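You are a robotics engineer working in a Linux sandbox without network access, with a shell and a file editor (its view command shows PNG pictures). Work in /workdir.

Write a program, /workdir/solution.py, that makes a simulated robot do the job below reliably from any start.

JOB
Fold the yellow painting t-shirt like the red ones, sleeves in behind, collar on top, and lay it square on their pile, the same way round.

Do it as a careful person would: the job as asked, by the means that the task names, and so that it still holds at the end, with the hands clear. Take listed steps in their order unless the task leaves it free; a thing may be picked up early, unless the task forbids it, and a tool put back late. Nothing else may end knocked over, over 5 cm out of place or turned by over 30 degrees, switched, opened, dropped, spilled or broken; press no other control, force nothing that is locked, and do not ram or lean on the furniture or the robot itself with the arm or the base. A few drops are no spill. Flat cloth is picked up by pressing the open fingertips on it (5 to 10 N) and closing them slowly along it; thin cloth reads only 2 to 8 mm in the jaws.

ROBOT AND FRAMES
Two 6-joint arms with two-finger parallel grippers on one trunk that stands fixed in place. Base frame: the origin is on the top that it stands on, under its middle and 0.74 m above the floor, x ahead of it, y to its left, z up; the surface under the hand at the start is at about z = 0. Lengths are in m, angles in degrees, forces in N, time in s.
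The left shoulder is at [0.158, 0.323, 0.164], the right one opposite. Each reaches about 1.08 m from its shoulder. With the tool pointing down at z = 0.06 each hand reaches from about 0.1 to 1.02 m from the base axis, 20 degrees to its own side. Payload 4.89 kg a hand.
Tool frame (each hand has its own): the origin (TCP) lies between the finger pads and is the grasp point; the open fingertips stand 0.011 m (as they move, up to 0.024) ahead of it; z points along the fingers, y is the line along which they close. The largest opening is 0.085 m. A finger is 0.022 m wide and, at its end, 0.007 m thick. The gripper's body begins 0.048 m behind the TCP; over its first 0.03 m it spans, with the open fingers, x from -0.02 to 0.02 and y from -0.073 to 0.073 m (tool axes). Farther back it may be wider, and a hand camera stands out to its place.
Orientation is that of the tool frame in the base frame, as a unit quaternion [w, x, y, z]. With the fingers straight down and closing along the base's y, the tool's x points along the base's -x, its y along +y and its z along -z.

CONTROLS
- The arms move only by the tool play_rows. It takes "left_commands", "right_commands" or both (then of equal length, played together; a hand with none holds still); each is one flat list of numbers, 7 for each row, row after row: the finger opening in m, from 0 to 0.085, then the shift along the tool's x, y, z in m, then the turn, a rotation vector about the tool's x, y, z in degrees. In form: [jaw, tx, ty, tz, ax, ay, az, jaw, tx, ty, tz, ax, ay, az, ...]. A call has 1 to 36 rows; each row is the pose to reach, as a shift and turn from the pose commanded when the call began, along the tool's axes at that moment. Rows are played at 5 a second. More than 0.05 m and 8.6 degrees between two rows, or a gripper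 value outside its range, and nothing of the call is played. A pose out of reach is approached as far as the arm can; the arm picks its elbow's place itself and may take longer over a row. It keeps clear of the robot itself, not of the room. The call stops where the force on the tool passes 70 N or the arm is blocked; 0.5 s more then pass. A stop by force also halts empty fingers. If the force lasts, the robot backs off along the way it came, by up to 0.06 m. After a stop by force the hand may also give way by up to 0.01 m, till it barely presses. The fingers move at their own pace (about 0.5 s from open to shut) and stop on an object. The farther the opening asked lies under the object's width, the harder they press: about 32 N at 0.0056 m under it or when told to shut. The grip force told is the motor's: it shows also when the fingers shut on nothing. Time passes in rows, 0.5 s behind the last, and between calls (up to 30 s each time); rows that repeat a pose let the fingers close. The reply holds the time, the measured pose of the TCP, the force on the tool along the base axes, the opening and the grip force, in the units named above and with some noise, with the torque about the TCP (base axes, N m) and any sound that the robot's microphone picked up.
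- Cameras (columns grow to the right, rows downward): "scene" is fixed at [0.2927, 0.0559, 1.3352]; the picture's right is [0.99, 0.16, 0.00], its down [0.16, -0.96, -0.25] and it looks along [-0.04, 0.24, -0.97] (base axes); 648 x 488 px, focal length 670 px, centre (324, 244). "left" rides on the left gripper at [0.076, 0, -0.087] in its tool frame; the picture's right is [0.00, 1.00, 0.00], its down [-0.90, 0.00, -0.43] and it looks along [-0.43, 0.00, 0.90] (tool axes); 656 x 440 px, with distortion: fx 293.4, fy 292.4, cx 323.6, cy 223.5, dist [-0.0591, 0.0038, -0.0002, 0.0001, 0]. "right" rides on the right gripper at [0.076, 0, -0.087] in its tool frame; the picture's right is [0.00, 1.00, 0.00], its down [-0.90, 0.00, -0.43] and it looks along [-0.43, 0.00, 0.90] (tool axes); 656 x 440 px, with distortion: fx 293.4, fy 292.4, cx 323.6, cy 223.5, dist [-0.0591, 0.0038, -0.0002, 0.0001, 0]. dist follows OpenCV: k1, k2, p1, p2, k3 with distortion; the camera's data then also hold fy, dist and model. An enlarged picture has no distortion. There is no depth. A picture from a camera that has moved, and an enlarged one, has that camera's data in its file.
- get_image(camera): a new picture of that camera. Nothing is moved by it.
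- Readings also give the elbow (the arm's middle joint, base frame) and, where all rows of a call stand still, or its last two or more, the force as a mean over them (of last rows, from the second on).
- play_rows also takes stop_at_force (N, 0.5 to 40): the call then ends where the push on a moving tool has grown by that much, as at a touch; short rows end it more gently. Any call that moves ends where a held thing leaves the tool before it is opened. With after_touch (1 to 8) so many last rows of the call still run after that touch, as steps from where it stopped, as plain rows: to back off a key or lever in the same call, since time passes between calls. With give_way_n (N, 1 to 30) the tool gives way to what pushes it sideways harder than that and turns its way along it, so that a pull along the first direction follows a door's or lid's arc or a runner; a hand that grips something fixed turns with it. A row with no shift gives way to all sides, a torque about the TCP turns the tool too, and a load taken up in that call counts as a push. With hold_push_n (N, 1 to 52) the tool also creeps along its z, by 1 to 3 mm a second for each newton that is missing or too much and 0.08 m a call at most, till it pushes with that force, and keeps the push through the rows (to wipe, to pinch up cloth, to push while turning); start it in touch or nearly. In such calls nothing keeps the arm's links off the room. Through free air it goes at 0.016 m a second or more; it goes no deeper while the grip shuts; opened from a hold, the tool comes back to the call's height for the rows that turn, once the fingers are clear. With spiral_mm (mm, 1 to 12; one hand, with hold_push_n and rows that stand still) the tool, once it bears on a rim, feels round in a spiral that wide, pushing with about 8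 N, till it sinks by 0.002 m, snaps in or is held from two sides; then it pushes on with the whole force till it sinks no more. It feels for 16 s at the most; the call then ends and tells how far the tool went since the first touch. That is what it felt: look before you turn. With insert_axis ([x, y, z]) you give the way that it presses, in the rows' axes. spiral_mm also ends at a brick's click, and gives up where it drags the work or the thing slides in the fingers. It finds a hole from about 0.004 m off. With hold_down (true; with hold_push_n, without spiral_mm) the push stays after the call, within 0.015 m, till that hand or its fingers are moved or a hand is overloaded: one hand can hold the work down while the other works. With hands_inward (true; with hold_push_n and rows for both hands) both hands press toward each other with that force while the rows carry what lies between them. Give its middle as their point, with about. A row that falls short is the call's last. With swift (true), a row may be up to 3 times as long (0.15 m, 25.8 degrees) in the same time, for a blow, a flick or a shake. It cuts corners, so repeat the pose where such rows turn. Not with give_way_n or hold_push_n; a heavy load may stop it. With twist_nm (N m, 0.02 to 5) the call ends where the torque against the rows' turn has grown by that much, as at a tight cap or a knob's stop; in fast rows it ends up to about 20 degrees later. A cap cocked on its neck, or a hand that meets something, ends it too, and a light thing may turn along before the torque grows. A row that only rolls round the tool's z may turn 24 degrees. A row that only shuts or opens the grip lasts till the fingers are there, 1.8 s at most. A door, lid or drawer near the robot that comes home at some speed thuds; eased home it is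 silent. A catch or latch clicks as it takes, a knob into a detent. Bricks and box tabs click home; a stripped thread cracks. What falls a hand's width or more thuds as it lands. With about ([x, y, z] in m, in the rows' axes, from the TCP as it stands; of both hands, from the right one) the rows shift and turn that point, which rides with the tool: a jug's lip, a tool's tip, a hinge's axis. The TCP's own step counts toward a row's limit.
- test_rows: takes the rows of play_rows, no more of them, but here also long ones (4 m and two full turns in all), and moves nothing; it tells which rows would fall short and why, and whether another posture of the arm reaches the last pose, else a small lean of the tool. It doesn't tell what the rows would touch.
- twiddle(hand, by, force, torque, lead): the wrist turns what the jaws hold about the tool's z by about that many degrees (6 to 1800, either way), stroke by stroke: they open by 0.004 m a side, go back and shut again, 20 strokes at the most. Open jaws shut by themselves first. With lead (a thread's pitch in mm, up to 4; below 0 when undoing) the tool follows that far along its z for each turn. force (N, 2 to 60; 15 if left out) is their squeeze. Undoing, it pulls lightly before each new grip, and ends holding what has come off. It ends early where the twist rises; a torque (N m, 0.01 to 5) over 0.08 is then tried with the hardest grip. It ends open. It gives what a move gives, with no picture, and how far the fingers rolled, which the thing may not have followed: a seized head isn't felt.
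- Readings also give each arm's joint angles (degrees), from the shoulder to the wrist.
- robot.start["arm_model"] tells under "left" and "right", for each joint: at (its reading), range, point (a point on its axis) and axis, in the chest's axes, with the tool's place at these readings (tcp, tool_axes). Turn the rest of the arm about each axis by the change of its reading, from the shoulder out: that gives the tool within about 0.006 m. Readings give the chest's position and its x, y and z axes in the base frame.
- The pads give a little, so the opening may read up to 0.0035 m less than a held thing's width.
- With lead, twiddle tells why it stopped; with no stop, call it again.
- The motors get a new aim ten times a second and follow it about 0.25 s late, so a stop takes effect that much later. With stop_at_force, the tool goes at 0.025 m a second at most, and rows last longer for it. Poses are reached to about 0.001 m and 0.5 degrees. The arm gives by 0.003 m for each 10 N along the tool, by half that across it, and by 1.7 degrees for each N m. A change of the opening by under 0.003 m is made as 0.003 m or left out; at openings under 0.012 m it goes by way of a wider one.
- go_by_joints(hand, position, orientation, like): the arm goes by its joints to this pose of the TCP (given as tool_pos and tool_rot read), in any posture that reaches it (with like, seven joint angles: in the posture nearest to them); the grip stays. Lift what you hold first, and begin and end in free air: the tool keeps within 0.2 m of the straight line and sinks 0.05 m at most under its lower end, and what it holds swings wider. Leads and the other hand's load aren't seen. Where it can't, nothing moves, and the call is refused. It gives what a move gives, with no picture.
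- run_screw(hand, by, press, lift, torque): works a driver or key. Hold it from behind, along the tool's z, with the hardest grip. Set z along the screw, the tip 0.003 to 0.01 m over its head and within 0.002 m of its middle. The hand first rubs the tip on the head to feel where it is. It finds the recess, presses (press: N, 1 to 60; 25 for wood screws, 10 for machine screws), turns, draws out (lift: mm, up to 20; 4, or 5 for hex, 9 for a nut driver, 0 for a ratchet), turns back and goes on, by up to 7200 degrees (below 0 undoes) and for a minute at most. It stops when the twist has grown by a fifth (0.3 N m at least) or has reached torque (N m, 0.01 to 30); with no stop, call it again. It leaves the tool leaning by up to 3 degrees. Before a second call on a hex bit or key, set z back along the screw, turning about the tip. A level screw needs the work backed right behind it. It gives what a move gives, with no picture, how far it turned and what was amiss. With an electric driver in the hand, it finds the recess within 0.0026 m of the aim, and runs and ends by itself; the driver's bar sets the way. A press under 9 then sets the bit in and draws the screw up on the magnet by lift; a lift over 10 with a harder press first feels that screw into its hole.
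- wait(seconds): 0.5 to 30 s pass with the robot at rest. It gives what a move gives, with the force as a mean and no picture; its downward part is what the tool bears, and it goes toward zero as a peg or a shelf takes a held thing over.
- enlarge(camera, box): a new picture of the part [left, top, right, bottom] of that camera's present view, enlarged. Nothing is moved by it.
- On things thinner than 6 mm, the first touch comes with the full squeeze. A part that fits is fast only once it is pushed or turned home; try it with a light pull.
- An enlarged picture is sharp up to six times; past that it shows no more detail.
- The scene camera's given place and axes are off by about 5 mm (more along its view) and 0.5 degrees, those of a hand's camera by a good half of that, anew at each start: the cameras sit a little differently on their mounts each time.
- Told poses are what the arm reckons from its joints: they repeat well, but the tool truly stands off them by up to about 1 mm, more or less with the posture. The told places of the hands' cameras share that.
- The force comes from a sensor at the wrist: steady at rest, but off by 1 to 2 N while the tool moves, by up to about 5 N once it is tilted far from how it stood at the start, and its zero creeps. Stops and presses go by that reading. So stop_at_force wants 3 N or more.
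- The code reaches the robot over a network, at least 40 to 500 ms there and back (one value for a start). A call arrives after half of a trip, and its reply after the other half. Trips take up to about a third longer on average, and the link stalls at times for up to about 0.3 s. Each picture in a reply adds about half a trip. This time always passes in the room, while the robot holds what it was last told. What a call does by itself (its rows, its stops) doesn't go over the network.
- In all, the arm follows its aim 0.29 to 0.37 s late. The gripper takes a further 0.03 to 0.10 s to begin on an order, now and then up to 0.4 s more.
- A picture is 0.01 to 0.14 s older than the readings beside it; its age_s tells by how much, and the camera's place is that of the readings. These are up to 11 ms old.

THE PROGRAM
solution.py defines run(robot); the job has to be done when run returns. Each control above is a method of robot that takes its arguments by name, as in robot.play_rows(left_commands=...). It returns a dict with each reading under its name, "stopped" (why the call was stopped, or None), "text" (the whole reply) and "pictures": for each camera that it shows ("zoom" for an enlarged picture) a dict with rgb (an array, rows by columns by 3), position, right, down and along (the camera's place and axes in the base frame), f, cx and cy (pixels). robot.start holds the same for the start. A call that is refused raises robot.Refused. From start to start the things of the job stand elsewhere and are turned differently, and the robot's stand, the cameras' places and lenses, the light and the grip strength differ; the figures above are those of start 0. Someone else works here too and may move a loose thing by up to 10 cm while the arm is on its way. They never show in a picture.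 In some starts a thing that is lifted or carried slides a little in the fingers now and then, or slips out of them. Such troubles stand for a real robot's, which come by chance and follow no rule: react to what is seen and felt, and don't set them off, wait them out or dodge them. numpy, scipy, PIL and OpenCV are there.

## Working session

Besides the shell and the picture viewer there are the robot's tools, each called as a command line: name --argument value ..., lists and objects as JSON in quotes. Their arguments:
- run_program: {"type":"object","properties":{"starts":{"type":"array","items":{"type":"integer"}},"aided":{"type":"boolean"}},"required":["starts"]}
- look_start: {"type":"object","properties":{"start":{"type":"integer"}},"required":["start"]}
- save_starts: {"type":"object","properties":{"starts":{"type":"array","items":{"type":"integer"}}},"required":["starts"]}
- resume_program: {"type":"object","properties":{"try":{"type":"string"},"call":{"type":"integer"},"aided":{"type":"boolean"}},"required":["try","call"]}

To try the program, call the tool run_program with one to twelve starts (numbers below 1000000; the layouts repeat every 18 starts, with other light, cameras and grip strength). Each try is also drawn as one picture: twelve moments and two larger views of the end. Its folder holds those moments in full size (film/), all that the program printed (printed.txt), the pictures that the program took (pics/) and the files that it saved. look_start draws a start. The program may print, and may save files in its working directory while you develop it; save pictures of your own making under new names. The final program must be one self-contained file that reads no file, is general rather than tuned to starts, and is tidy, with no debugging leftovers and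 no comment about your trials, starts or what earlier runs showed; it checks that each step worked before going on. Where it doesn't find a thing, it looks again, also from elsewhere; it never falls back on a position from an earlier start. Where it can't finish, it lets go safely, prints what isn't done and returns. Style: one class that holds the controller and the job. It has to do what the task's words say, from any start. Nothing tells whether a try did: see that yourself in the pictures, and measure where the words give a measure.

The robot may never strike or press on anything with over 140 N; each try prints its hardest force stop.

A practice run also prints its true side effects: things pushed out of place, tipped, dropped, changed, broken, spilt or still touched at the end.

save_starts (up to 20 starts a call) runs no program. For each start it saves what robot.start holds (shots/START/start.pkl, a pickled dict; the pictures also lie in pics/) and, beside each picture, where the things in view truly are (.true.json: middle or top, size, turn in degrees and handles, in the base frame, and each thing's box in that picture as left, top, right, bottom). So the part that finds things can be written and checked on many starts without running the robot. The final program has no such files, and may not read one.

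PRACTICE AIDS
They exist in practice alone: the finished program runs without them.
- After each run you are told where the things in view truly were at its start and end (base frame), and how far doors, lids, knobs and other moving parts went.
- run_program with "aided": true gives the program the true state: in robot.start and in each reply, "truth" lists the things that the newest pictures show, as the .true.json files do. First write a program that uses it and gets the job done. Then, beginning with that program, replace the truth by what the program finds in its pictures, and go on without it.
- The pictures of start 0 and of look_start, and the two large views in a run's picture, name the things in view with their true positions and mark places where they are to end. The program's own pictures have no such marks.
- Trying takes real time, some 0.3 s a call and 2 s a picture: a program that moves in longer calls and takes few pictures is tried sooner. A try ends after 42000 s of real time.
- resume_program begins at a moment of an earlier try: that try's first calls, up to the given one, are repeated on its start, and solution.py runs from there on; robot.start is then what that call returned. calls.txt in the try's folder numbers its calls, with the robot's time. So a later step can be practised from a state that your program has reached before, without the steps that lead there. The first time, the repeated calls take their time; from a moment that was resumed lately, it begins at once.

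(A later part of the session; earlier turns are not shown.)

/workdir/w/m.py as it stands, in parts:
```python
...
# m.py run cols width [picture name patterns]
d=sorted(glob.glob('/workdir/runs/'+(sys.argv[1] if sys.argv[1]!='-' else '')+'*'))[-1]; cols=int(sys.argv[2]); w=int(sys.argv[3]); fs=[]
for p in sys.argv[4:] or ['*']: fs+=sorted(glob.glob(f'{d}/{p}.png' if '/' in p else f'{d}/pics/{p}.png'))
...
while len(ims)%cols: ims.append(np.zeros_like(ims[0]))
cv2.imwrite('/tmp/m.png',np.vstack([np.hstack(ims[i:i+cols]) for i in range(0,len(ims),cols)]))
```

```bash
cd /workdir/dev; cat base.py; cat vis.py; cat e4.py; cat e6.py; cat e3.py; cat e2.py; cd ../runs; for r in 005 006 007 008 009 010 011; do echo == $r; ls ${r}_start0/pics | grep png | tr '\n' ' '; echo; done
```

```text
import numpy as np, cv2, time, pickle
from scipy.spatial.transform import Rotation as Rot, Slerp
HANDS=("left","right")
def q2R(q): return Rot.from_quat([q[1],q[2],q[3],q[0]]).as_matrix()
def R2q(R):
    q=Rot.from_matrix(R).as_quat(); return [float(q[3]),float(q[0]),float(q[1]),float(q[2])]
def rot(axis,deg):
    a=np.array(axis,float); return Rot.from_rotvec(a/np.linalg.norm(a)*np.radians(deg)).as_matrix()
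DOWN=np.diag([-1.,1.,-1.])
def down(yaw=0,pitch=0,roll=0):
    """pitch>0: fingers point ahead (away from the camera side)"""
    return rot([0,0,1],yaw)@rot([1,0,0],roll)@rot([0,1,0],-pitch)@DOWN
class Base:
    def __init__(s,robot):
        s.r=robot; s.last=robot.start; s.n=0
        s.cmd={h:s.pose(h) for h in HANDS}
        s.jaw={h:(0.085 if s.last[h+'_width']>0.08 else 0.0 if s.last[h+'_width']<0.012 else s.last[h+'_width']) for h in HANDS}
        s.t0=time.time()
    def pose(s,h): return np.array(s.last[h+'_tool_pos'],float),q2R(s.last[h+'_tool_rot'])
    def log(s,*a): print('[%5.1f|%4.0f]'%(s.last['t'],time.time()-s.t0),*a,flush=True,file=open('log.txt','a'))
    def note(s,t=None):
        return ' | '.join(l for l in (t or s.last['text']).split('\n') if not l.startswith(('t:','left_','right_','chest','left joints','right joints')))
    def state(s,tag=''):
        s.log(tag,*[f"{h[0]}: p{s.last[h+'_tool_pos']} F{s.last[h+'_wrist_force']} w{s.last[h+'_width']} g{s.last[h+'_grasp_force']}" for h in HANDS])
    def truth(s):
        for t in s.last.get('truth',[]) or []:
            if isinstance(t,dict) and 'paint' in t['name']: s.log('own',t['own_corners'],'neck',t['neck'],'open',t['lies_open'],'top',t['top_z']); return t
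    def play(s,tracks,**kw):
        """tracks: hand -> list of (p,R,jaw)"""
        n=len(next(iter(tracks.values())))
        for i in range(0,n,36):
            args={}
            for h,tr in tracks.items():
                p0,R0=s.cmd[h]; rows=[]
                for p,R,j in tr[i:i+36]:
                    rows+=[float(j),*map(float,R0.T@(p-p0)),*map(float,np.degrees(Rot.from_matrix(R0.T@R).as_rotvec()))]
                args[h+'_commands']=rows
            s.last=s.r.play_rows(**args,**kw)
            for h,tr in tracks.items():
                p,R,j=tr[i:i+36][-1]; s.jaw[h]=j
                mp,mR=s.pose(h)
                off=np.linalg.norm(mp-p)>0.006 or Rot.from_matrix(mR.T@R).magnitude()>0.05
                s.cmd[h]=(mp,mR) if (s.last['stopped'] or off or 'hold_push_n' in kw or 'stop_at_force' in kw) else (p,R)
                if off and not kw: s.log('OFF',h,np.round(mp-p,3),s.note())
            if s.last['stopped']:
                s.log('stopped:',s.last['stopped'][:90]); return False
        return True
    def path(s,*ways,step=0.04,turn=7.5,hold=0,**kw):
        """ways: dicts hand -> (p,R[,jaw])"""
        hs={h for w in ways for h in w}
        cur={h:(*s.cmd[h],s.jaw[h]) for h in hs}; tr={h:[] for h in hs}
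        for w in ways:
            nxt={}
            for h in hs:
                g=list(w.get(h,()))+[None]*3
                nxt[h]=tuple(cur[h][k] if g[k] is None else np.array(g[k],float) for k in range(3))
            n=1
            for h in hs:
                n=max(n,np.linalg.norm(nxt[h][0]-cur[h][0])/step,np.degrees(Rot.from_matrix(cur[h][1].T@nxt[h][1]).magnitude())/turn)
            n=int(np.ceil(max(n,w.get('n',1)) if False else n))
            for h in hs:
                (p0,R0,j0),(p1,R1,j1)=cur[h],nxt[h]; rv=Rot.from_matrix(R0.T@R1).as_rotvec()
                for k in range(1,n+1):
                    u=k/n; tr[h].append((p0+(p1-p0)*u,R0@Rot.from_rotvec(rv*u).as_matrix(),float(j0+(j1-j0)*u)))
            cur=nxt
        for h in hs: tr[h]+=[tr[h][-1]]*hold
        return s.play(tr,**kw)
    def go(s,h,p=None,R=None,jaw=None,**kw): return s.path({h:(p,R,jaw)},**kw)
    def grip(s,hs,jaw,n=1,hold=1,**kw):
        if isinstance(hs,str): hs=[hs]
        return s.play({h:[(*s.cmd[h],s.jaw[h]+(jaw-s.jaw[h])*min(1,k/n)) for k in range(1,n+1+hold)] for h in hs},**kw)
    def pic(s,cam,tag=''):
        s.last={**s.last,**s.r.get_image(camera=cam)}; p=s.last['pictures'][cam]; s.keep(p,tag or cam); return p
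    def zoom(s,cam,box,tag=''):
        s.last={**s.last,**s.r.enlarge(camera=cam,box=[int(b) for b in box])}; p=s.last['pictures']['zoom']; s.keep(p,tag or 'zoom'); return p
    def keep(s,p,tag):
        s.n+=1; pickle.dump(dict(p,truth=s.last.get('truth')),open(f'p{s.n:02d}_{tag}.pkl','wb'))
    def pinch(s,h,xy,R,z=0.0,push=7,jaw=0.05,above=0.06):
        s.path({h:([xy[0],xy[1],z+above+0.04],R,jaw)},{h:([xy[0],xy[1],z+0.035],R,jaw)})
        s.go(h,[xy[0],xy[1],z-0.005],step=0.005,stop_at_force=4); s.state('touch')
        s.grip(h,0.0,n=10,hold=2,hold_push_n=push); s.state('shut')
    def lookat(s,h,cam,target,up=(0,0,1)):
        cam=np.array(cam,float); a=np.array(target,float)-cam; a/=np.linalg.norm(a)
        r=np.cross(a,up); r/=np.linalg.norm(r); d=np.cross(a,r)
        C=np.array([[0,1,0],[-0.9018,0,-0.4322],[-0.4322,0,0.9018]])
        R=np.stack([r,d,a],1)@C
        return cam-R@np.array([0.076,0,-0.087]),R
    def test(s,h,p,R):
        p0,R0=s.cmd[h]
        r=s.r.test_rows(**{h+'_commands':[s.jaw[h],*map(float,R0.T@(np.array(p)-p0)),*map(float,np.degrees(Rot.from_matrix(R0.T@R).as_rotvec()))]})
        return r
    def over(s,h,x,y,z,yaw=0):
        """camera at x,y,z looking straight down"""
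        R=down(yaw,-25.6); return np.array([x,y,z])-R@np.array([0.076,0,-0.087]),R
    def pinch2(s,goals,push=7,jaw=0.04,n=3,z=0.0):
        """goals: hand -> (xy,yaw)"""
        s.path({h:([*xy,z+0.09],down(a),jaw) for h,(xy,a) in goals.items()},{h:([*xy,z+0.04],down(a),jaw) for h,(xy,a) in goals.items()},step=0.05,turn=8.5)
        s.state('above')
        for h,(xy,a) in goals.items():
            s.go(h,[*xy,z+0.005],step=0.005,stop_at_force=4); s.state('touch')
        s.grip(list(goals),0.0,n=n,hold=0,hold_push_n=push); s.state('shut')
def project(p,X):
    d=np.asarray(X,float)-p['position']; z=d@p['along']
    z=np.where(z>1e-3,z,np.nan)
    x=d@p['right']/z; y=d@p['down']/z
    if p.get('dist') is not None:
        k1,k2,p1,p2,k3=p['dist']; r2=x*x+y*y; r2=np.where(r2<4,r2,np.nan); k=1+r2*(k1+r2*(k2+r2*k3))
        x,y=x*k+2*p1*x*y+p2*(r2+2*x*x),y*k+p1*(r2+2*y*y)+2*p2*x*y
    return np.stack([p['cx']+p['f']*x,p['cy']+p.get('fy',p['f'])*y],-1)
X0,X1,Y0,Y1,RES=-0.05,0.75,-0.6,0.6,0.002
def rect(p,z=0.005):
    X,Y=np.meshgrid(np.arange(X0,X1,RES),np.arange(Y0,Y1,RES),indexing='ij')
    uv=np.nan_to_num(project(p,np.stack([X,Y,X*0+z],-1)),nan=-9).astype(np.float32)-0.5
    return cv2.remap(p['rgb'],uv[...,0],uv[...,1],cv2.INTER_LINEAR)
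def ymask(im):
    f=cv2.GaussianBlur(im.astype(np.float32),(0,0),0.8)+4
    m=((np.log(f[...,1]/f[...,2])>0.58)&(f[...,0]>f[...,1])&(f[...,1]>25)).astype(np.uint8)
    m=cv2.morphologyEx(m,cv2.MORPH_CLOSE,np.ones((3,3),np.uint8))
    cs,_=cv2.findContours(m,cv2.RETR_EXTERNAL,cv2.CHAIN_APPROX_NONE)
    c=max(cs,key=cv2.contourArea); m=np.zeros_like(m); cv2.drawContours(m,[c],0,1,-1)
    return m,np.stack([X0+c[:,0,1]*RES,Y0+c[:,0,0]*RES],1)
def inset(m,tip,r=0.045,by=0.025):
    P=np.argwhere(m)*RES+[X0,Y0]; q=P[np.linalg.norm(P-tip,axis=1)<r].mean(0); u=(tip-q)/np.linalg.norm(tip-q)
    return tip-u*by,u
def yaw_out(u): return np.degrees(np.arctan2(-u[1],-u[0]))
def near(a,c): return (a-c+180)%360-180+c
def run(robot):
    s=Base(robot); s.state()
    p=s.pic('left'); m,c=ymask(rect(p)); a=s.cmd['right'][0][:2]
    tip=c[np.argmax(np.linalg.norm(c-a,axis=1))]; g,u=inset(m,tip); s.log('tip',tip,g,u,yaw_out(u))
    s.pinch2({'left':(g,near(yaw_out(u),-90))}); s.pic('left','pinch')
    d=np.linalg.norm(g-a); s.log('d',d)
    def both(x,z,d): return {'left':([x,d/2,z],down(-90)),'right':([x,-d/2,z],down(90))}
    s.path({h:(s.cmd[h][0]+[0,0,0.1],) for h in HANDS},both(0.3,0.3,d-0.02),both(0.25,0.35,d-0.02),step=0.05,turn=8.5); s.state('up'); s.truth()
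    for k in (0,0.015,0.03):
        s.path(both(0.25,0.35,d+k),hold=2); s.state('stretch %.3f'%k); s.pic('left','str')
        if s.last['right_wrist_force'][1]-s.last['left_wrist_force'][1]>6: break
    s.pic('scene'); d+=k-0.01
    s.path(both(0.17,0.28,d),both(0.2,0.2,d),both(0.42,0.04,d),both(0.47,0.035,d),step=0.05); s.state('laid'); s.truth()
    s.grip(HANDS,0.04,hold=0)
    s.path({h:(s.cmd[h][0]+[0,0,0.1],) for h in HANDS},{'left':s.over('left',0.40,0.0,0.5),'right':([0.4,-0.45,0.25],down(30))},step=0.05,turn=8.5); s.state()
    s.pic('left'); s.truth(); s.zoom('left',[150,40,500,300])
def run(robot):
    s=Dev(robot); s.state(); s.jaw={h:0.04 for h in HANDS}
    p=s.pic('left'); m,c=ymask(rect(p))
    L=c[np.argmax(c@[1,0.6])]; R=c[np.argmax(c@[1,-0.6])]; e=(L-R)/np.linalg.norm(L-R); n=np.array([e[1],-e[0]]); s.log(L,R,n)
    gl=L-0.015*n-0.018*e; gr=R-0.015*n+0.018*e
    s.fast({'left':([0.44,0.15,0.25],down(-60))})
    s.pinch4({'left':(gl,near(yaw_out(e),-90)),'right':(gr,near(yaw_out(-e),90))}); s.pic('left','pinch')
    d=np.linalg.norm(gl-gr)
    s.fast({h:s.up(h,0.08) for h in HANDS},s.both(0.42,0.3,d),s.both(0.5,0.46,d),hold=2); s.state('up'); s.truth()
    s.fast(s.both(0.55,0.41,d),s.both(0.44,0.27,d),s.both(0.3,0.12,d),s.both(0.2,0.045,d),s.both(0.14,0.035,d)); s.state('laid')
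    s.let({h:(-1,0) for h in HANDS})
    p,t=s.survey('flat'); m,c=ymask(rect(p))
    own=np.array(t['own_corners'])[:,:2]; hem=own[:2].mean(0); ax=np.array(t['neck'][:2])-hem; ax/=np.linalg.norm(ax); e=np.array([-ax[1],ax[0]])
    P=np.argwhere(m)*RES+[X0,Y0]
    for h,sg in(('left',1),('right',-1)):
        w=(P-hem)@e*sg; g=P[w>w.max()-0.035].mean(0); dist=(g-hem)@e*sg-0.095; s.log(h,g,dist)
        if h=='right': s.fast({'left':s.up('left',0.05)},{'left':([0.42,0.35,0.2],down(-30))})
        s.pinch4({h:(g,near(yaw_out(-ax),0))})
        s.path(*s.arc(h,g-2*dist*e*sg+0.015*e*sg,dist*0.65),step=0.04); s.let({h:-e*sg})
    p,t=s.survey('sleeves')
    for h,sg in(('left',1),('right',-1)):
        k=own[:2][np.argmax((own[:2]-hem)@e*sg)]; g=k+0.02*ax-0.012*e*sg; dist=(g-hem)@e*sg-0.095; s.log(h,g,dist)
        if h=='right': s.fast({'left':s.up('left',0.05)},{'left':([0.42,0.35,0.2],down(-30))})
        s.pinch4({h:(g,near(yaw_out(-ax),0))})
        s.path(*s.arc(h,g-2*dist*e*sg,dist*0.6),step=0.04); s.let({h:-e*sg})
    p,t=s.survey('sides')
def run(robot):
    s=Base(robot); s.state()
    s.path({'right':([0.32,0.1,0.47],down(0)),'left':([0.45,0.55,0.4],down(0))},{'right':([0.32,0.1,0.42],down(0))},step=0.05)
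    s.path({'right':([0.32,-0.3,0.05],down(0))},{'right':([0.32,-0.33,0.035],down(0)),},step=0.04); s.state(); s.truth()
    s.path({'left':s.over('left',0.40,0.05,0.5)},step=0.05); s.state()
    s.pic('left'); s.truth(); s.zoom('left',[100,40,420,280]); s.pic('scene')
def run(robot):
    s=Base(robot)
    s.path({'right':([0.33,0.1,0.25],down(0,0)),'left':([0.45,0.45,0.35],down(0,0))})
    r=s.test('right',[0.135,0.18,0.02],down(60)); s.log(r)
    r=s.test('right',[0.135,0.18,0.02],down(0)); s.log(r['text'])
    r=s.test('right',[0.3,0.1,0.02],down(0)); s.log(r['text'])
    s.go('left',[0.2,0.85,0.45],down(0,0)); s.state(); s.log(s.last['left_joint angles'])
    s.pinch('right',(0.135,0.18),down(0))
    s.pic('scene'); s.pic('right')
    s.go('right',[0.135,0.18,0.15]); s.state(); s.pic('scene');s.pic('right'); s.truth()
    s.path({'right':([0.3,0.0,0.45],down(0))},{'right':([0.3,-0.1,0.65],down(0))},hold=3); s.state(); s.pic('scene'); s.truth()
    s.go('left',[0.45,0.45,0.35],down(0,0))
    s.go('left',*s.lookat('left',[0.4,0.55,0.5],[0.3,-0.1,0.3])); s.state()
    s.pic('left'); s.truth()
    s.zoom('left',[160,0,496,330])
    s.go('right',R=down(-60),hold=4); s.zoom('left',[160,0,496,330])
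    s.go('right',R=down(-120),hold=4); s.zoom('left',[160,0,496,330]); s.truth()
== 005
000_left.png 000_right.png 000_scene.png 006_scene.png 007_right.png 009_scene.png 010_right.png 012_scene.png 014_left.png 015_zoom.png 018_zoom.png 020_zoom.png 
== 006
000_left.png 000_right.png 000_scene.png 011_scene.png 012_right.png 014_scene.png 015_right.png 017_scene.png 021_left.png 022_zoom.png 024_zoom.png 027_zoom.png 
== 007
023_left.png 024_zoom.png 025_scene.png 
== 008
024_left.png 030_left.png 034_left.png 036_left.png 038_left.png 039_scene.png 044_left.png 045_zoom.png 
== 009
024_left.png 029_left.png 035_left.png 040_left.png 042_zoom.png 048_left.png 055_left.png 060_left.png 062_zoom.png 
== 010
061_left.png 068_left.png 074_left.png 075_zoom.png 090_left.png 091_zoom.png 105_left.png 106_zoom.png 
== 011
062_left.png 073_left.png 074_zoom.png 089_left.png 090_zoom.png 100_left.png 101_zoom.png 110_left.png 111_zoom.png 
```

View /workdir/start0/pics/000_scene.png

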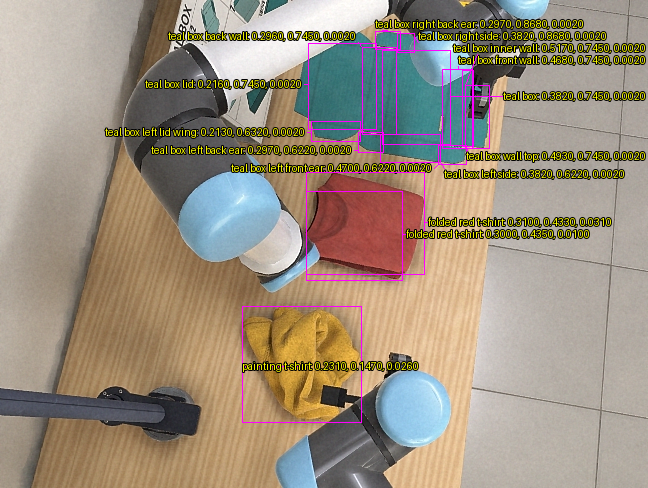

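```bash
cd /workdir/w; cat > mm.py <<'E'
import sys,glob,cv2,numpy as np,os
# mm.py cols width paths...
cols=int(sys.argv[1]); w=int(sys.argv[2]); ims=[]
for f in sys.argv[3:]:
    im=cv2.imread(f); h=int(w*0.72); k=min(w/im.shape[1],h/im.shape[0])
    im=cv2.resize(im,None,fx=k,fy=k,interpolation=cv2.INTER_AREA if k<1 else cv2.INTER_CUBIC)
    c=np.zeros((h,w,3),np.uint8); c[:min(h,im.shape[0]),:min(w,im.shape[1])]=im[:h,:w]
    cv2.putText(c,f.replace('/workdir/runs/','').replace('/pics/',' ')[-28:-4],(3,14),0,0.45,(255,0,255),1); ims.append(c)
while len(ims)%cols: ims.append(np.zeros_like(ims[0]))
cv2.imwrite('/tmp/m.png',np.vstack([np.hstack(ims[i:i+cols]) for i in range(0,len(ims),cols)]))
E
R=/workdir/runs; python3 mm.py 3 440 $R/006_start0/pics/012_right.png $R/007_start0/pics/024_zoom.png $R/009_start0/pics/042_zoom.png $R/009_start0/pics/062_zoom.png $R/011_start0/pics/074_zoom.png $R/015_start0/pics/097_zoom.png; cat $R/009_start0/log.txt | cut -c1-260 | grep -v above; cat /workdir/dev/geo.py | head -5; grep -n "class Dev" -A60 $R/011_start0/solution.py 2>/dev/null | head -100; ls $R/011_start0
```

```text
[ 34.1|   0]  l: p[0.4294, 0.0498, 0.389] F[-0.7, -0.5, -0.2] w0.0853 g0.2 r: p[0.3218, -0.331, 0.036] F[-0.2, 1.3, 0.6] w0.0073 g15.1
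[ 34.1|   2] tip [0.436 0.054] [0.43191631 0.02933579] [0.16334755 0.98656859] -99.4012536019362
[ 39.2|  93] press l: p[0.4307, 0.0272, 0.025] F[-1.8, 1.0, 6.2] w0.0408 g0.6 r: p[0.3218, -0.3309, 0.0361] F[-0.4, 1.5, 0.5] w0.0073 g15.7
[ 42.2| 154] shut l: p[0.4308, 0.0268, 0.0268] F[0.5, 0.7, 5.4] w0.0023 g31.8 r: p[0.3219, -0.3309, 0.0361] F[-0.2, 1.4, 0.3] w0.0073 g15.8
[ 42.2| 157] d 0.376785721843056
[ 46.8| 230] up l: p[0.5006, 0.1883, 0.4184] F[0.2, 0.6, -1.0] w0.0023 g31.5 r: p[0.4994, -0.1887, 0.4193] F[-0.4, 0.4, -0.8] w0.0073 g14.7
[ 46.8| 230] own [[0.457, 0.035, 0.233], [0.512, 0.203, 0.407], [0.512, 0.08, 0.081], [0.5, -0.184, 0.393]] neck [0.497, -0.142, 0.191] open 0.21 top 0.419
[ 47.8| 241] stretch 0.397 l: p[0.5005, 0.1986, 0.4188] F[-0.2, 0.2, -1.4] w0.0023 g31.9 r: p[0.4997, -0.1982, 0.4198] F[-0.1, 0.4, -0.2] w0.0073 g14.8
[ 48.7| 252] stretch 0.417 l: p[0.5002, 0.208, 0.4187] F[-0.4, -0.5, -1.2] w0.0023 g31.7 r: p[0.4994, -0.2082, 0.4195] F[-0.1, 1.5, -0.5] w0.0073 g14.7
[ 49.7| 262] stretch 0.437 l: p[0.5004, 0.2183, 0.4182] F[-0.6, -0.9, -0.6] w0.0023 g32.0 r: p[0.4993, -0.2178, 0.4191] F[0.2, 1.9, -0.6] w0.0073 g15.1
[ 49.7| 262] own [[0.469, 0.019, 0.25], [0.511, 0.237, 0.409], [0.51, 0.082, 0.099], [0.499, -0.213, 0.393]] neck [0.491, -0.144, 0.197] open 0.17 top 0.418
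[ 53.4| 316] laid l: p[0.1985, 0.2083, 0.0356] F[-0.3, -0.4, -0.9] w0.0023 g31.7 r: p[0.2003, -0.2116, 0.0348] F[0.4, 0.7, -0.3] w0.0073 g15.0
[ 53.4| 316] own [[0.337, 0.023, 0.002], [0.207, 0.228, 0.025], [0.494, 0.087, 0.005], [0.196, -0.206, 0.008]] neck [0.393, -0.138, 0.002] open 0.62 top 0.041
[ 58.3| 394]  l: p[0.4713, 0.0497, 0.3878] F[-0.7, -0.3, -0.6] w0.0403 g0.0 r: p[0.2005, -0.2116, 0.0348] F[0.2, 0.2, -0.3] w0.0073 g15.3
[ 58.3| 396] own [[0.336, 0.018, 0.002], [0.343, 0.194, 0.005], [0.491, 0.086, 0.006], [0.196, -0.206, 0.008]] neck [0.393, -0.138, 0.002] open 0.53 top 0.041
[ 58.3| 400] tip [0.49  0.076] [0.46595402 0.06915962] [0.96183927 0.27361509] -164.1205005119266
[ 65.2| 496] press l: p[0.4646, 0.0671, 0.0247] F[-1.9, 0.6, 9.4] w0.0408 g1.3 r: p[0.2004, -0.2116, 0.0348] F[0.5, 0.4, -0.2] w0.0073 g15.3
[ 72.4| 618] shut l: p[0.4648, 0.0669, 0.0265] F[0.2, 0.4, 5.0] w0.0047 g5.4 r: p[0.2004, -0.2116, 0.0348] F[0.1, 0.5, 0.1] w0.0073 g15.0
[ 76.5| 692] up l: p[0.5004, 0.1705, 0.4181] F[0.0, 0.0, -0.7] w0.0044 g4.1 r: p[0.4997, -0.1704, 0.4194] F[0.0, 0.2, -0.6] w0.0068 g14.7
[ 76.5| 692] own [[0.512, -0.087, 0.145], [0.483, 0.105, 0.079], [0.491, 0.195, 0.405], [0.5, -0.165, 0.392]] neck [0.505, -0.012, 0.271] open 0.21 top 0.419
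[ 77.5| 706] stretch 0.360 l: p[0.5009, 0.1804, 0.4186] F[0.3, -0.2, -1.3] w0.0044 g4.4 r: p[0.499, -0.1797, 0.4201] F[0.3, 0.7, -0.4] w0.0068 g14.3
[ 78.4| 722] stretch 0.380 l: p[0.5, 0.1899, 0.4186] F[0.1, -0.5, -0.2] w0.0044 g4.3 r: p[0.4995, -0.1898, 0.4197] F[0.4, 1.0, -0.3] w0.0068 g14.7
[ 79.4| 735] stretch 0.400 l: p[0.5009, 0.2, 0.4182] F[-0.5, -1.4, -0.9] w0.0044 g4.5 r: p[0.4994, -0.1995, 0.4194] F[0.4, 0.8, -0.2] w0.0068 g14.9
[ 80.3| 750] stretch 0.420 l: p[0.5, 0.2098, 0.418] F[0.7, -1.9, 0.0] w0.0044 g4.1 r: p[0.4999, -0.2094, 0.4194] F[-0.1, 2.7, -0.2] w0.0068 g15.2
[ 80.3| 750] own [[0.534, -0.133, 0.148], [0.485, 0.104, 0.093], [0.492, 0.235, 0.404], [0.5, -0.204, 0.392]] neck [0.51, -0.007, 0.315] open 0.15 top 0.418
[ 84.3| 819] laid l: p[0.1678, 0.1999, 0.036] F[-0.5, -1.2, -0.6] w0.0044 g3.9 r: p[0.1697, -0.2031, 0.0351] F[0.5, 0.8, 0.6] w0.0068 g14.9
[ 84.3| 819] own [[0.409, -0.198, 0.006], [0.459, 0.101, 0.002], [0.156, 0.226, 0.024], [0.163, -0.197, 0.008]] neck [0.25, -0.01, 0.011] open 0.63 top 0.034
[ 89.2| 855]  l: p[0.4716, -0.0, 0.3887] F[-1.5, -0.1, -0.4] w0.0403 g0.1 r: p[0.421, -0.4501, 0.2499] F[0.1, 0.4, -0.5] w0.04 g0.1
[ 89.2| 855] own [[0.41, -0.2, 0.008], [0.453, 0.102, 0.002], [0.162, 0.216, 0.021], [0.164, -0.202, 0.009]] neck [0.253, -0.019, 0.006] open 0.64 top 0.035
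import numpy as np, cv2, pickle
def project(p,X):
    d=np.asarray(X,float)-p['position']; z=d@p['along']
    z=np.where(z>1e-3,z,np.nan)
    x=d@p['right']/z; y=d@p['down']/z
151:class Dev(Base):
152-    def __init__(s,robot):
153-        Base.__init__(s,robot)
154-        m=robot.start.get('arm_model') or pickle.load(open('/workdir/shots/0/start.pkl','rb'))['arm_model']
155-        s.arm={h:Arm(m[h],np.array([0,0,0.164])) for h in HANDS}
156-    def q(s,h): return np.array(s.last[h+'_joint angles'])[[0,1,3,4,5,6]]
157-    def play(s,tracks,**kw):
158-        out={}
159-        for h,tr in tracks.items():
160-            q=s.q(h); need=[]
161-            for p,R,j in tr:
162-                for pitch in range(0,60,2):
163-                    q1=s.arm[h].ik(p,rot([0,1,0],pitch)@R,q)
164-                    if q1 is None: raise Exception(f'{h} out of reach at {p}')
165-                    if s.arm[h].rear(q1)>-0.222: break
166-                else: raise Exception(f'{h} near wall at {p}')
167-                q=q1; need.append(pitch)
168-            k=np.arange(len(tr)); need=[max(np.array(need)-4*abs(k-i)) for i in k]
169-            out[h]=[(*s.cmd[h],s.jaw[h])]+[(p,rot([0,1,0],a)@R,j) for (p,R,j),a in zip(tr,need)]
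170-        tracks={h:[] for h in out}; f=3 if kw.get('swift') else 1
171-        for i in range(1,len(tr)+1):
172-            n=int(np.ceil(max(1,*[max(np.linalg.norm(o[i][0]-o[i-1][0])/0.0495/f,np.degrees(Rot.from_matrix(o[i-1][1].T@o[i][1]).magnitude())/8.55/f) for o in out.values()])))
173-            for h,o in out.items():
174-                (p0,R0,j0),(p1,R1,j1)=o[i-1],o[i]; rv=Rot.from_matrix(R0.T@R1).as_rotvec()
175-                tracks[h]+=[(p0+(p1-p0)*k/n,R0@Rot.from_rotvec(rv*k/n).as_matrix(),j1) for k in range(1,n+1)]
176-        ok=Base.play(s,tracks,**kw)
177-        if not ok and 'stop_at_force' not in kw and 'blocked' in s.last['stopped']: raise Exception(s.last['stopped'])
178-        return ok
179-    def lean(s,h,p,yaw):
180-        for pitch in range(0,-61,-5):
181-            R=rot([0,1,0],-pitch)@down(yaw); q=s.arm[h].ik(np.array(p,float),R,s.q(h))
182-            if q is not None and s.arm[h].rear(q)>-0.205: break
183-        return np.array(p,float),R
184-    def both(s,x,z,d,y=0): return {'left':s.lean('left',[x,y+d/2,z],-90),'right':s.lean('right',[x,y-d/2,z],90)}
185-    def fast(s,*w,**kw): return s.path(*w,step=0.049,turn=8.5,**kw)
186-    def pinch3(s,goals,jaw=0.04,zp=0.0245,n=7):
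187-        """press by position, shut in rows that move a little"""
188-        s.fast({h:s.lean(h,[*xy,0.10],a)+(jaw,) for h,(xy,a) in goals.items()},{h:([*xy,0.045],down(a),jaw) for h,(xy,a) in goals.items()},hold=1)
189-        s.path({h:([*xy,zp-0.002],) for h,(xy,a) in goals.items()},step=0.012); s.state('press')
190-        s.play({h:[(np.array([*xy,zp-0.002+0.003*min(k,n)/n]),down(a),jaw*max(0,1-k/n)) for k in range(1,n+1)] for h,(xy,a) in goals.items()}); s.state('shut')
191-    def yaw(s,h): R=s.cmd[h][1]; return np.degrees(np.arctan2(-R[0,1],R[1,1]))
192-    def up(s,h,dz): return s.lean(h,s.cmd[h][0]+[0,0,dz],s.yaw(h))
193-    def pinch4(s,goals,jaw=0.04,zp=0.0245):
194-        s.fast({h:s.lean(h,[*xy,0.10],a)+(jaw,) for h,(xy,a) in goals.items()},{h:([*xy,0.045],down(a),jaw) for h,(xy,a) in goals.items()},{h:([*xy,0.034],) for h,(xy,a) in goals.items()},{h:([*xy,zp-0.002],) for h,(xy,a) in goals.items()},hold=1)
195-        s.state('press')
196-        js=list(np.arange(jaw-0.007,0.0115,-0.007))+[0,0]
197-        s.play({h:[(np.array([*xy,zp-0.002+0.003*(k+1)/len(js)]),down(a),j) for k,j in enumerate(js)] for h,(xy,a) in goals.items()}); s.state('shut')
198-    def survey(s,tag,x=0.46):
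199-        s.fast({h:s.lean(h,[*s.cmd[h][0][:2],max(0.12,s.cmd[h][0][2])],s.yaw(h)) for h in HANDS},{'left':s.over('left',x,0.0,0.5),'right':([0.42,-0.42,0.2],down(70))})
200-        p=s.pic('left',tag); t=s.truth(); s.zoom('left',[150,10,500,270],tag+'z'); return p,t
201-    def let(s,away,jaw=0.04):
202-        s.play({h:[(s.cmd[h][0]+np.array([*(np.array(u)*a),b]),s.cmd[h][1],jaw) for a,b in((0,0.001),(0,0.002),(0,0.003),(0.01,0.012),(0.025,0.035),(0.03,0.07))] for h,u in away.items()})
203-    def arc(s,h,to,rise,zend=0.04):
204-        a=s.cmd[h][0]; b=np.array([*to,zend]); y=s.yaw(h)
205-        return [{h:s.lean(h,a+(b-a)*u+[0,0,rise*v],y)} for u,v in((0.1,0.35),(0.3,0.8),(0.5,1),(0.7,0.8),(0.9,0.35),(1,0))]
206-    def pinch5(s,goals,jaw=0.04,zp=0.0245,shift=0.009):
207-        """goals: hand -> (xy, R, inward direction)"""
208-        s.fast({h:([*xy,0.10],R,jaw) for h,(xy,R,u) in goals.items()},{h:([*xy,0.045],) for h,(xy,R,u) in goals.items()},{h:([*xy,0.033],) for h,(xy,R,u) in goals.items()},{h:([*xy,zp-0.002],) for h,(xy,R,u) in goals.items()})
209-        s.state('press')
210-        js=list(np.arange(jaw-0.007,0.0115,-0.007))+[0,0]; n=len(js)
211-        s.play({h:[(np.array([*(xy+u*shift*(k+1)/n),zp-0.002+0.003*(k+1)/n]),s.cmd[h][1],j) for k,j in enumerate(js)] for h,(xy,R,u) in goals.items()}); s.state('shut')
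calls.txt
film
film.png
log.txt
p01_left.pkl
p02_flat.pkl
p03_flatz.pkl
p04_sleeves.pkl
p05_sleevesz.pkl
p06_sides.pkl
p07_sidesz.pkl
p08_packet.pkl
p09_packetz.pkl
pics
printed.txt
solution.py
```

View /tmp/m.png

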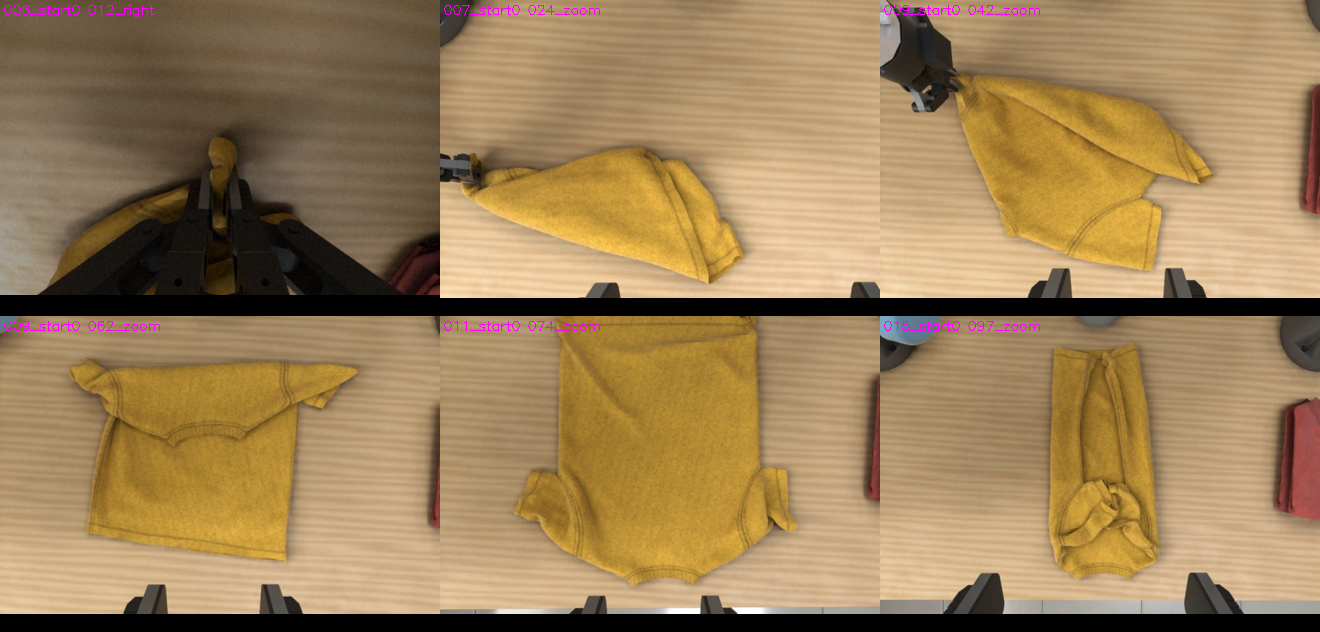

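```bash
cd /workdir/dev; cat e12.py; echo ----; cat e13.py | cut -c1-220 | head -50; cd ../runs; ls 016_start0/pics 017_start0/pics 018_start0/pics 019_start0/pics 020_start0/pics | grep -v json | tr '\n' ' '; cut -c1-200 020_start0/log.txt | tail -40
```

```text
def run(robot):
    s=Dev2(robot); s.state(); s.jaw={'left':0.085,'right':0.04}
    p=s.pic('left'); m,c=ymask(rect(p,0.012))
    k=c[(c[:,0]>0.31)&(c[:,0]<0.42)]; y=(k[:,1].min()+k[:,1].max())/2
    k=c[np.abs(c[:,1]-y)<0.003]; k=k[np.argmin(k[:,0])]; s.log(k)
    s.fast({'left':([0.4,0,0.2],down(-90),0.05),'right':s.lookat('right',[0.2,-0.3,0.17],[0.4,0.0,0.2],up=(0,0,-1))+(0.085,)} if 0 else {'left':([0.4,0,0.2],down(-90),0.05),'right':s.lookat('right',[0.55,-0.36,0.2],[0.42,0.03,0.17],up=(0,0,-1))+(0.085,)})
    s.pinch5({'left':(k+[0.008,0],down(-90),np.array([1.,0]))},jaw=0.047,zp=0.0255,shift=0.009); s.zoom('right',[150,0,500,280],'pinchz')
    def tip(x,y,z,pitch,yaw=-90):
        R=rot([0,0,1],yaw+90)@rot([0,1,0],-pitch)@down(-90); return {'left':(np.array([x,y,z])-0.024*R[:,2],R)}
    s.fast(tip(0.33,0,0.07,0),tip(0.40,0,0.15,0),hold=1); s.zoom('right',[150,50,500,350],'halfz')
    s.fast(tip(0.44,0.03,0.27,-20),hold=2); s.state('hang')
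    s.zoom('right',[150,90,500,390],'hangz'); s.pic('left','hang')
    s.fast(tip(0.44,0.03,0.27,-55),hold=1); s.zoom('right',[150,90,500,390],'hangz'); s.zoom('scene',[330,300,530,488],'hangz')
    C=np.array([0.31,0.433]); u=np.array([0.996,-0.087])
    def at(a,h,pitch): return tip(*(C+u*(a-0.1145)),0.042+h,pitch,-95)
    s.fast(tip(0.4,0.35,0.3,-55),{**at(-0.015,0.235,-55),'right':s.lookat('right',[0.45,-0.02,0.22],[0.28,0.43,0.07],up=(0,0,-1))},hold=3); s.state('over')
    s.path(at(0,0.19,-55),at(0.1,0.1,-55),step=0.025); s.zoom('right',[200,110,460,330],'midz')
    s.path(at(0.18,0.03,-65),at(0.20,0.014,-72),step=0.025); s.state('laid'); s.zoom('right',[200,110,460,330],'laidz')
    R=s.cmd['left'][1]; p0=s.cmd['left'][0]
    s.play({'left':[(p0+[a,0,b],R,0.025) for a,b in((0.002,0),(0.004,0),(0.015,0.002),(0.035,0.004),(0.05,0.03),(0.05,0.07))]})
    s.fast({'left':s.over('left',0.36,0.433,0.45)+(0.085,)}); s.zoom('right',[200,110,460,330],'endz'); s.zoom('left',[200,70,450,290],'endz'); s.truth()
----
def run(robot):
    s=Dev2(robot); s.state(); s.jaw={'left':0.085,'right':0.04}; S={'left':1,'right':-1}
    p=s.pic('left'); m,c=ymask(rect(p,0.012))
    k=c[(c[:,0]>0.31)&(c[:,0]<0.36)]; G={}
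    for h in S:
        y=S[h]*((k[:,1]*S[h]).max()-0.024); e=c[np.abs(c[:,1]-y)<0.003]; G[h]=e[np.argmin(e[:,0])]
    w=np.linalg.norm(G['left']-G['right'])/2; s.log(G,w)
    def pile():
        for t in s.last['truth']:
            if 'red t' in t['name']:
                s.log(t['centre'],t['yaw'])
                if t['centre'][2]>0.02: out=np.array(t['centre'][:2]),t['yaw']-90
        return out
    def push(C,yaw,side,D):
        Z=rot([0,0,1],yaw); n=Z@[0,side,0]; R=Z@rot([1,0,0],-side*45)@down(90*side)
        P=lambda d,z:{'left':(np.array([*C,z])+n*(0.0945+0.008+d)-0.011*R[:,2],R,0.085)}
        s.fast(P(0.04,0.14),P(0.035,0.03),P(0.03,0.016)); s.state('beside'); s.pic('left','beside')
        s.path(P(-D,0.016),step=0.015); s.state('pushed'); s.pic('left','pushed')
        s.fast(P(-D+0.04,0.03),P(-D+0.05,0.16))
    s.fast({'left':([0.42,0.4,0.25],down(45))})
    push(np.array([0.31,0.433]),-5,1,0.16)
    s.fast({'left':s.over('left',0.4,0.15,0.5)}); s.pic('left','moved'); C,yaw=pile()
    s.fast({'left':([0.4,0.15,0.2],down(-90),0.047),'right':([0.4,-0.15,0.2],down(90),0.047)})
    s.pinch5({h:(G[h]+[0.008,0],down(-90*S[h]),np.array([1.,0])) for h in S},jaw=0.047,zp=0.0255,shift=0.009)
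    def tip(x,y,z,pitch,yaw=0,g=25):
        o={}
        for h in HANDS:
            Z=rot([0,0,1],yaw); R=Z@rot([0,0,1],S[h]*g)@rot([0,1,0],pitch)@down(-90*S[h]); o[h]=(np.array([x,y,z])+Z@[0,S[h]*(w+0.002),0]-0.024*R[:,2],R)
        return o
    y0=(G['left'][1]+G['right'][1])/2
    s.fast(tip(0.33,y0,0.07,0,g=0),tip(0.40,y0,0.16,0,g=5),tip(0.44,0.03,0.29,30),hold=1); s.state('hang'); s.pic('left','hang'); s.truth()
    u=np.array([np.cos(np.radians(yaw)),np.sin(np.radians(yaw))])
    def at(a,h,pitch): return tip(*(C+u*(a-0.1145)),0.042+h,pitch,yaw)
    ways=[at(0.06,0.25,50),at(0,0.235,55)]; lay=[at(0.005,0.19,55),at(0.1,0.1,55),at(0.185,0.035,65),at(0.209,0.016,70)]
    s.ok(*ways,*lay)
    s.fast(*ways,hold=3); s.state('over'); s.zoom('scene',[150,100,450,400],'overz'); s.truth()
    s.path(*lay[:2],step=0.025); s.zoom('scene',[150,100,450,400],'midz')
    s.path(*lay[2:],step=0.025); s.state('laid'); s.pic('left','laid')
    s.play({h:[(s.cmd[h][0]+[*(u*a),b],s.cmd[h][1],0.025) for a,b in((0.002,0),(0.004,0),(0.015,0.002),(0.035,0.004),(0.05,0.03),(0.05,0.07))] for h in S})
    s.fast({'right':s.lookat('right',[0.42,-0.15,0.17],[0.3,0.27,0.03],up=(0,0,-1))+(0.085,)})
    s.fast({'left':s.over('left',0.36,0.27,0.45)+(0.085,)}); s.zoom('right',[200,110,460,330],'endz'); s.zoom('left',[200,70,450,290],'endz'); s.truth(); C,yaw=pile()
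    s.fast({'right':([0.42,-0.42,0.2],down(90))}); s.fast({'left':([0.4,0.15,0.25],down(-60))})
    push(C,yaw,-1,0.16)
    s.fast({'left':s.over('left',0.38,0.433,0.45)+(0.085,)}); s.zoom('left',[200,60,450,280],'backz'); s.truth(); pile()
016_start0/pics: 109_left.png 113_zoom.png 116_zoom.png 118_zoom.png 119_left.png 121_zoom.png 122_zoom.png 126_zoom.png 128_zoom.png 131_zoom.png 132_zoom.png  017_start0/pics: 109_left.png 113_left.png 115_left.png 118_left.png 124_left.png 128_zoom.png 130_zoom.png 132_left.png 137_zoom.png 138_zoom.png 142_left.png 145_left.png 148_zoom.png  018_start0/pics: 111_left.png  019_start0/pics: 000_left.png 000_right.png 000_scene.png  020_start0/pics: 111_left.png 121_left.png 124_left.png 133_left.png 137_left.png 138_zoom.png 141_right.png 150_left.png [184.6|  17| 11] pile [0.343 0.251 7.182]
[187.2|  19| 13] rows 7 l[ 0.457 -0.001  0.304] F[-0.6, 0.2, -0.7] w0.0853  
[187.2|  20| 14] get_image left
[187.2|  20| 14]    own [[0.468, -0.015, 0.012], [0.461, 0.016, 0.007], [0.428, 0.015, 0.012], [0.401, 0.019, 0.016]] neck [0.511, 0.012, 0.002] open 0.3 top 0.049
[187.2|  20| 14]    red [0.344, 0.254, 0.031] 6.0
[187.2|  20| 14]    red [0.333, 0.245, 0.01] 5.0
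[187.2|  20| 14] {0: array([ 3.02e-01,  7.60e-02,  0.00e+00, -9.00e+01,  0.00e+00,  0.00e+00,
        4.70e-02]), 1: array([ 3.02e-01, -6.60e-02,  0.00e+00,  9.00e+01,  0.00e+00,  0.00e+00,
        4.70e-02])} 0.07100000000000001
[191.0|  22| 16] rows 14 l[0.302 0.076 0.103] F[0.2, 0.5, 0.7] w0.0473 r[ 0.301 -0.067  0.104] F[0.1, 0.1, 0.4] w0.0473  
[192.6|  33| 17] rows 4 l[0.303 0.076 0.027] F[1.6, 1.8, 10.5] w0.0484 r[ 0.302 -0.066  0.028] F[0.8, -1.8, 8.6] w0.0484  
[194.8|  69| 18] rows 7 l[0.311 0.076 0.031] F[-3.4, -0.8, 12.8] w0.0073 r[ 0.309 -0.066  0.031] F[-3.5, 0.3, 12.0] w0.0083  
[194.8|  69| 18] True
[199.7| 136| 19] rows 21 l[0.235 0.312 0.295] F[-0.7, -1.2, -1.5] w0.0068 r[0.252 0.165 0.296] F[0.4, 1.5, -0.2] w0.0073  
[203.7| 190| 20] rows 15 l[0.426 0.334 0.082] F[-1.3, 0.7, 0.4] w0.0068 r[0.442 0.192 0.082] F[-0.9, 0.0, 1.7] w0.0073  
[203.7| 193| 21] get_image left
[203.7| 193| 21]    own [[0.293, 0.195, 0.05], [0.287, 0.276, 0.047], [0.284, 0.256, 0.054], [0.312, 0.256, 0.051]] neck [0.225, 0.247, 0.039] open 0.31 top 0.084
[203.7| 193| 21]    red [0.344, 0.254, 0.031] 6.0
[203.7| 193| 21]    red [0.333, 0.245, 0.01] 5.0
[205.8| 215| 22] rows 6 l[0.476 0.34  0.132] F[0.0, 1.1, -0.8] w0.0296 r[0.492 0.198 0.132] F[0.0, 0.1, -0.7] w0.0304  
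[209.9| 218| 24] rows 16 l[0.4   0.251 0.305] F[-0.8, 0.3, -0.7] w0.0853 r[ 0.419 -0.42   0.224] F[0.1, 0.2, -0.1] w0.0299  
[209.9| 218| 25] get_image left
[209.9| 218| 25]    own [[0.293, 0.194, 0.05], [0.287, 0.275, 0.047], [0.284, 0.255, 0.053], [0.311, 0.255, 0.051]] neck [0.225, 0.247, 0.039] open 0.33 top 0.075
[209.9| 218| 25]    red [0.344, 0.254, 0.031] 6.0
[209.9| 218| 25]    red [0.333, 0.245, 0.01] 5.0
[209.9| 219| 26] enlarge left
[213.2| 221| 28] rows 11 l[0.45  0.6   0.324] F[-0.7, -0.1, 0.1] w0.0853 r[ 0.501 -0.036  0.097] F[-1.6, 1.7, 1.2] w0.0853  
[213.2| 222| 29] get_image right
[213.2| 222| 29]    own [[0.293, 0.194, 0.05], [0.287, 0.275, 0.047], [0.284, 0.255, 0.053], [0.311, 0.255, 0.051]] neck [0.225, 0.247, 0.039] open 0.33 top 0.075
[213.2| 222| 29]    red [0.344, 0.254, 0.031] 6.0
[213.2| 222| 29]    red [0.333, 0.245, 0.01] 5.0
[217.3| 225| 31] rows 15 l[0.36  0.112 0.11 ] F[-1.1, 1.1, -0.4] w0.0853 r[ 0.421 -0.421  0.224] F[-0.3, 0.0, -0.2] w0.0853  
[218.4| 226| 32] rows 2 l[0.36  0.118 0.022] F[-0.8, 0.7, 0.2] w0.0853  
[222.8| 260| 33] rows 18 l[0.302 0.327 0.018] F[-0.4, -0.8, -1.4] w0.0853  
[224.3| 263| 34] rows 3 l[0.299 0.287 0.11 ] F[-0.8, 0.7, -1.0] w0.0853  
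[228.2| 266| 36] rows 15 l[0.367 0.432 0.305] F[-0.3, 0.2, -1.3] w0.0853  
[228.2| 266| 37] get_image left
[228.2| 266| 37]    own [[0.253, 0.389, 0.05], [0.265, 0.469, 0.047], [0.258, 0.45, 0.053], [0.285, 0.444, 0.051]] neck [0.198, 0.454, 0.039] open 0.33 top 0.075
[228.2| 266| 37]    red [0.316, 0.435, 0.031] -7.0
[228.2| 266| 37]    red [0.307, 0.438, 0.01] -7.0
```

```bash
cd /workdir/w; R=/workdir/runs; python3 mm.py 3 400 $R/016_start0/pics/121_zoom.png $R/016_start0/pics/131_zoom.png $R/016_start0/pics/132_zoom.png $R/020_start0/pics/138_zoom.png $R/020_start0/pics/141_right.png $R/020_start0/pics/150_left.png
```

```text
(no output)
```

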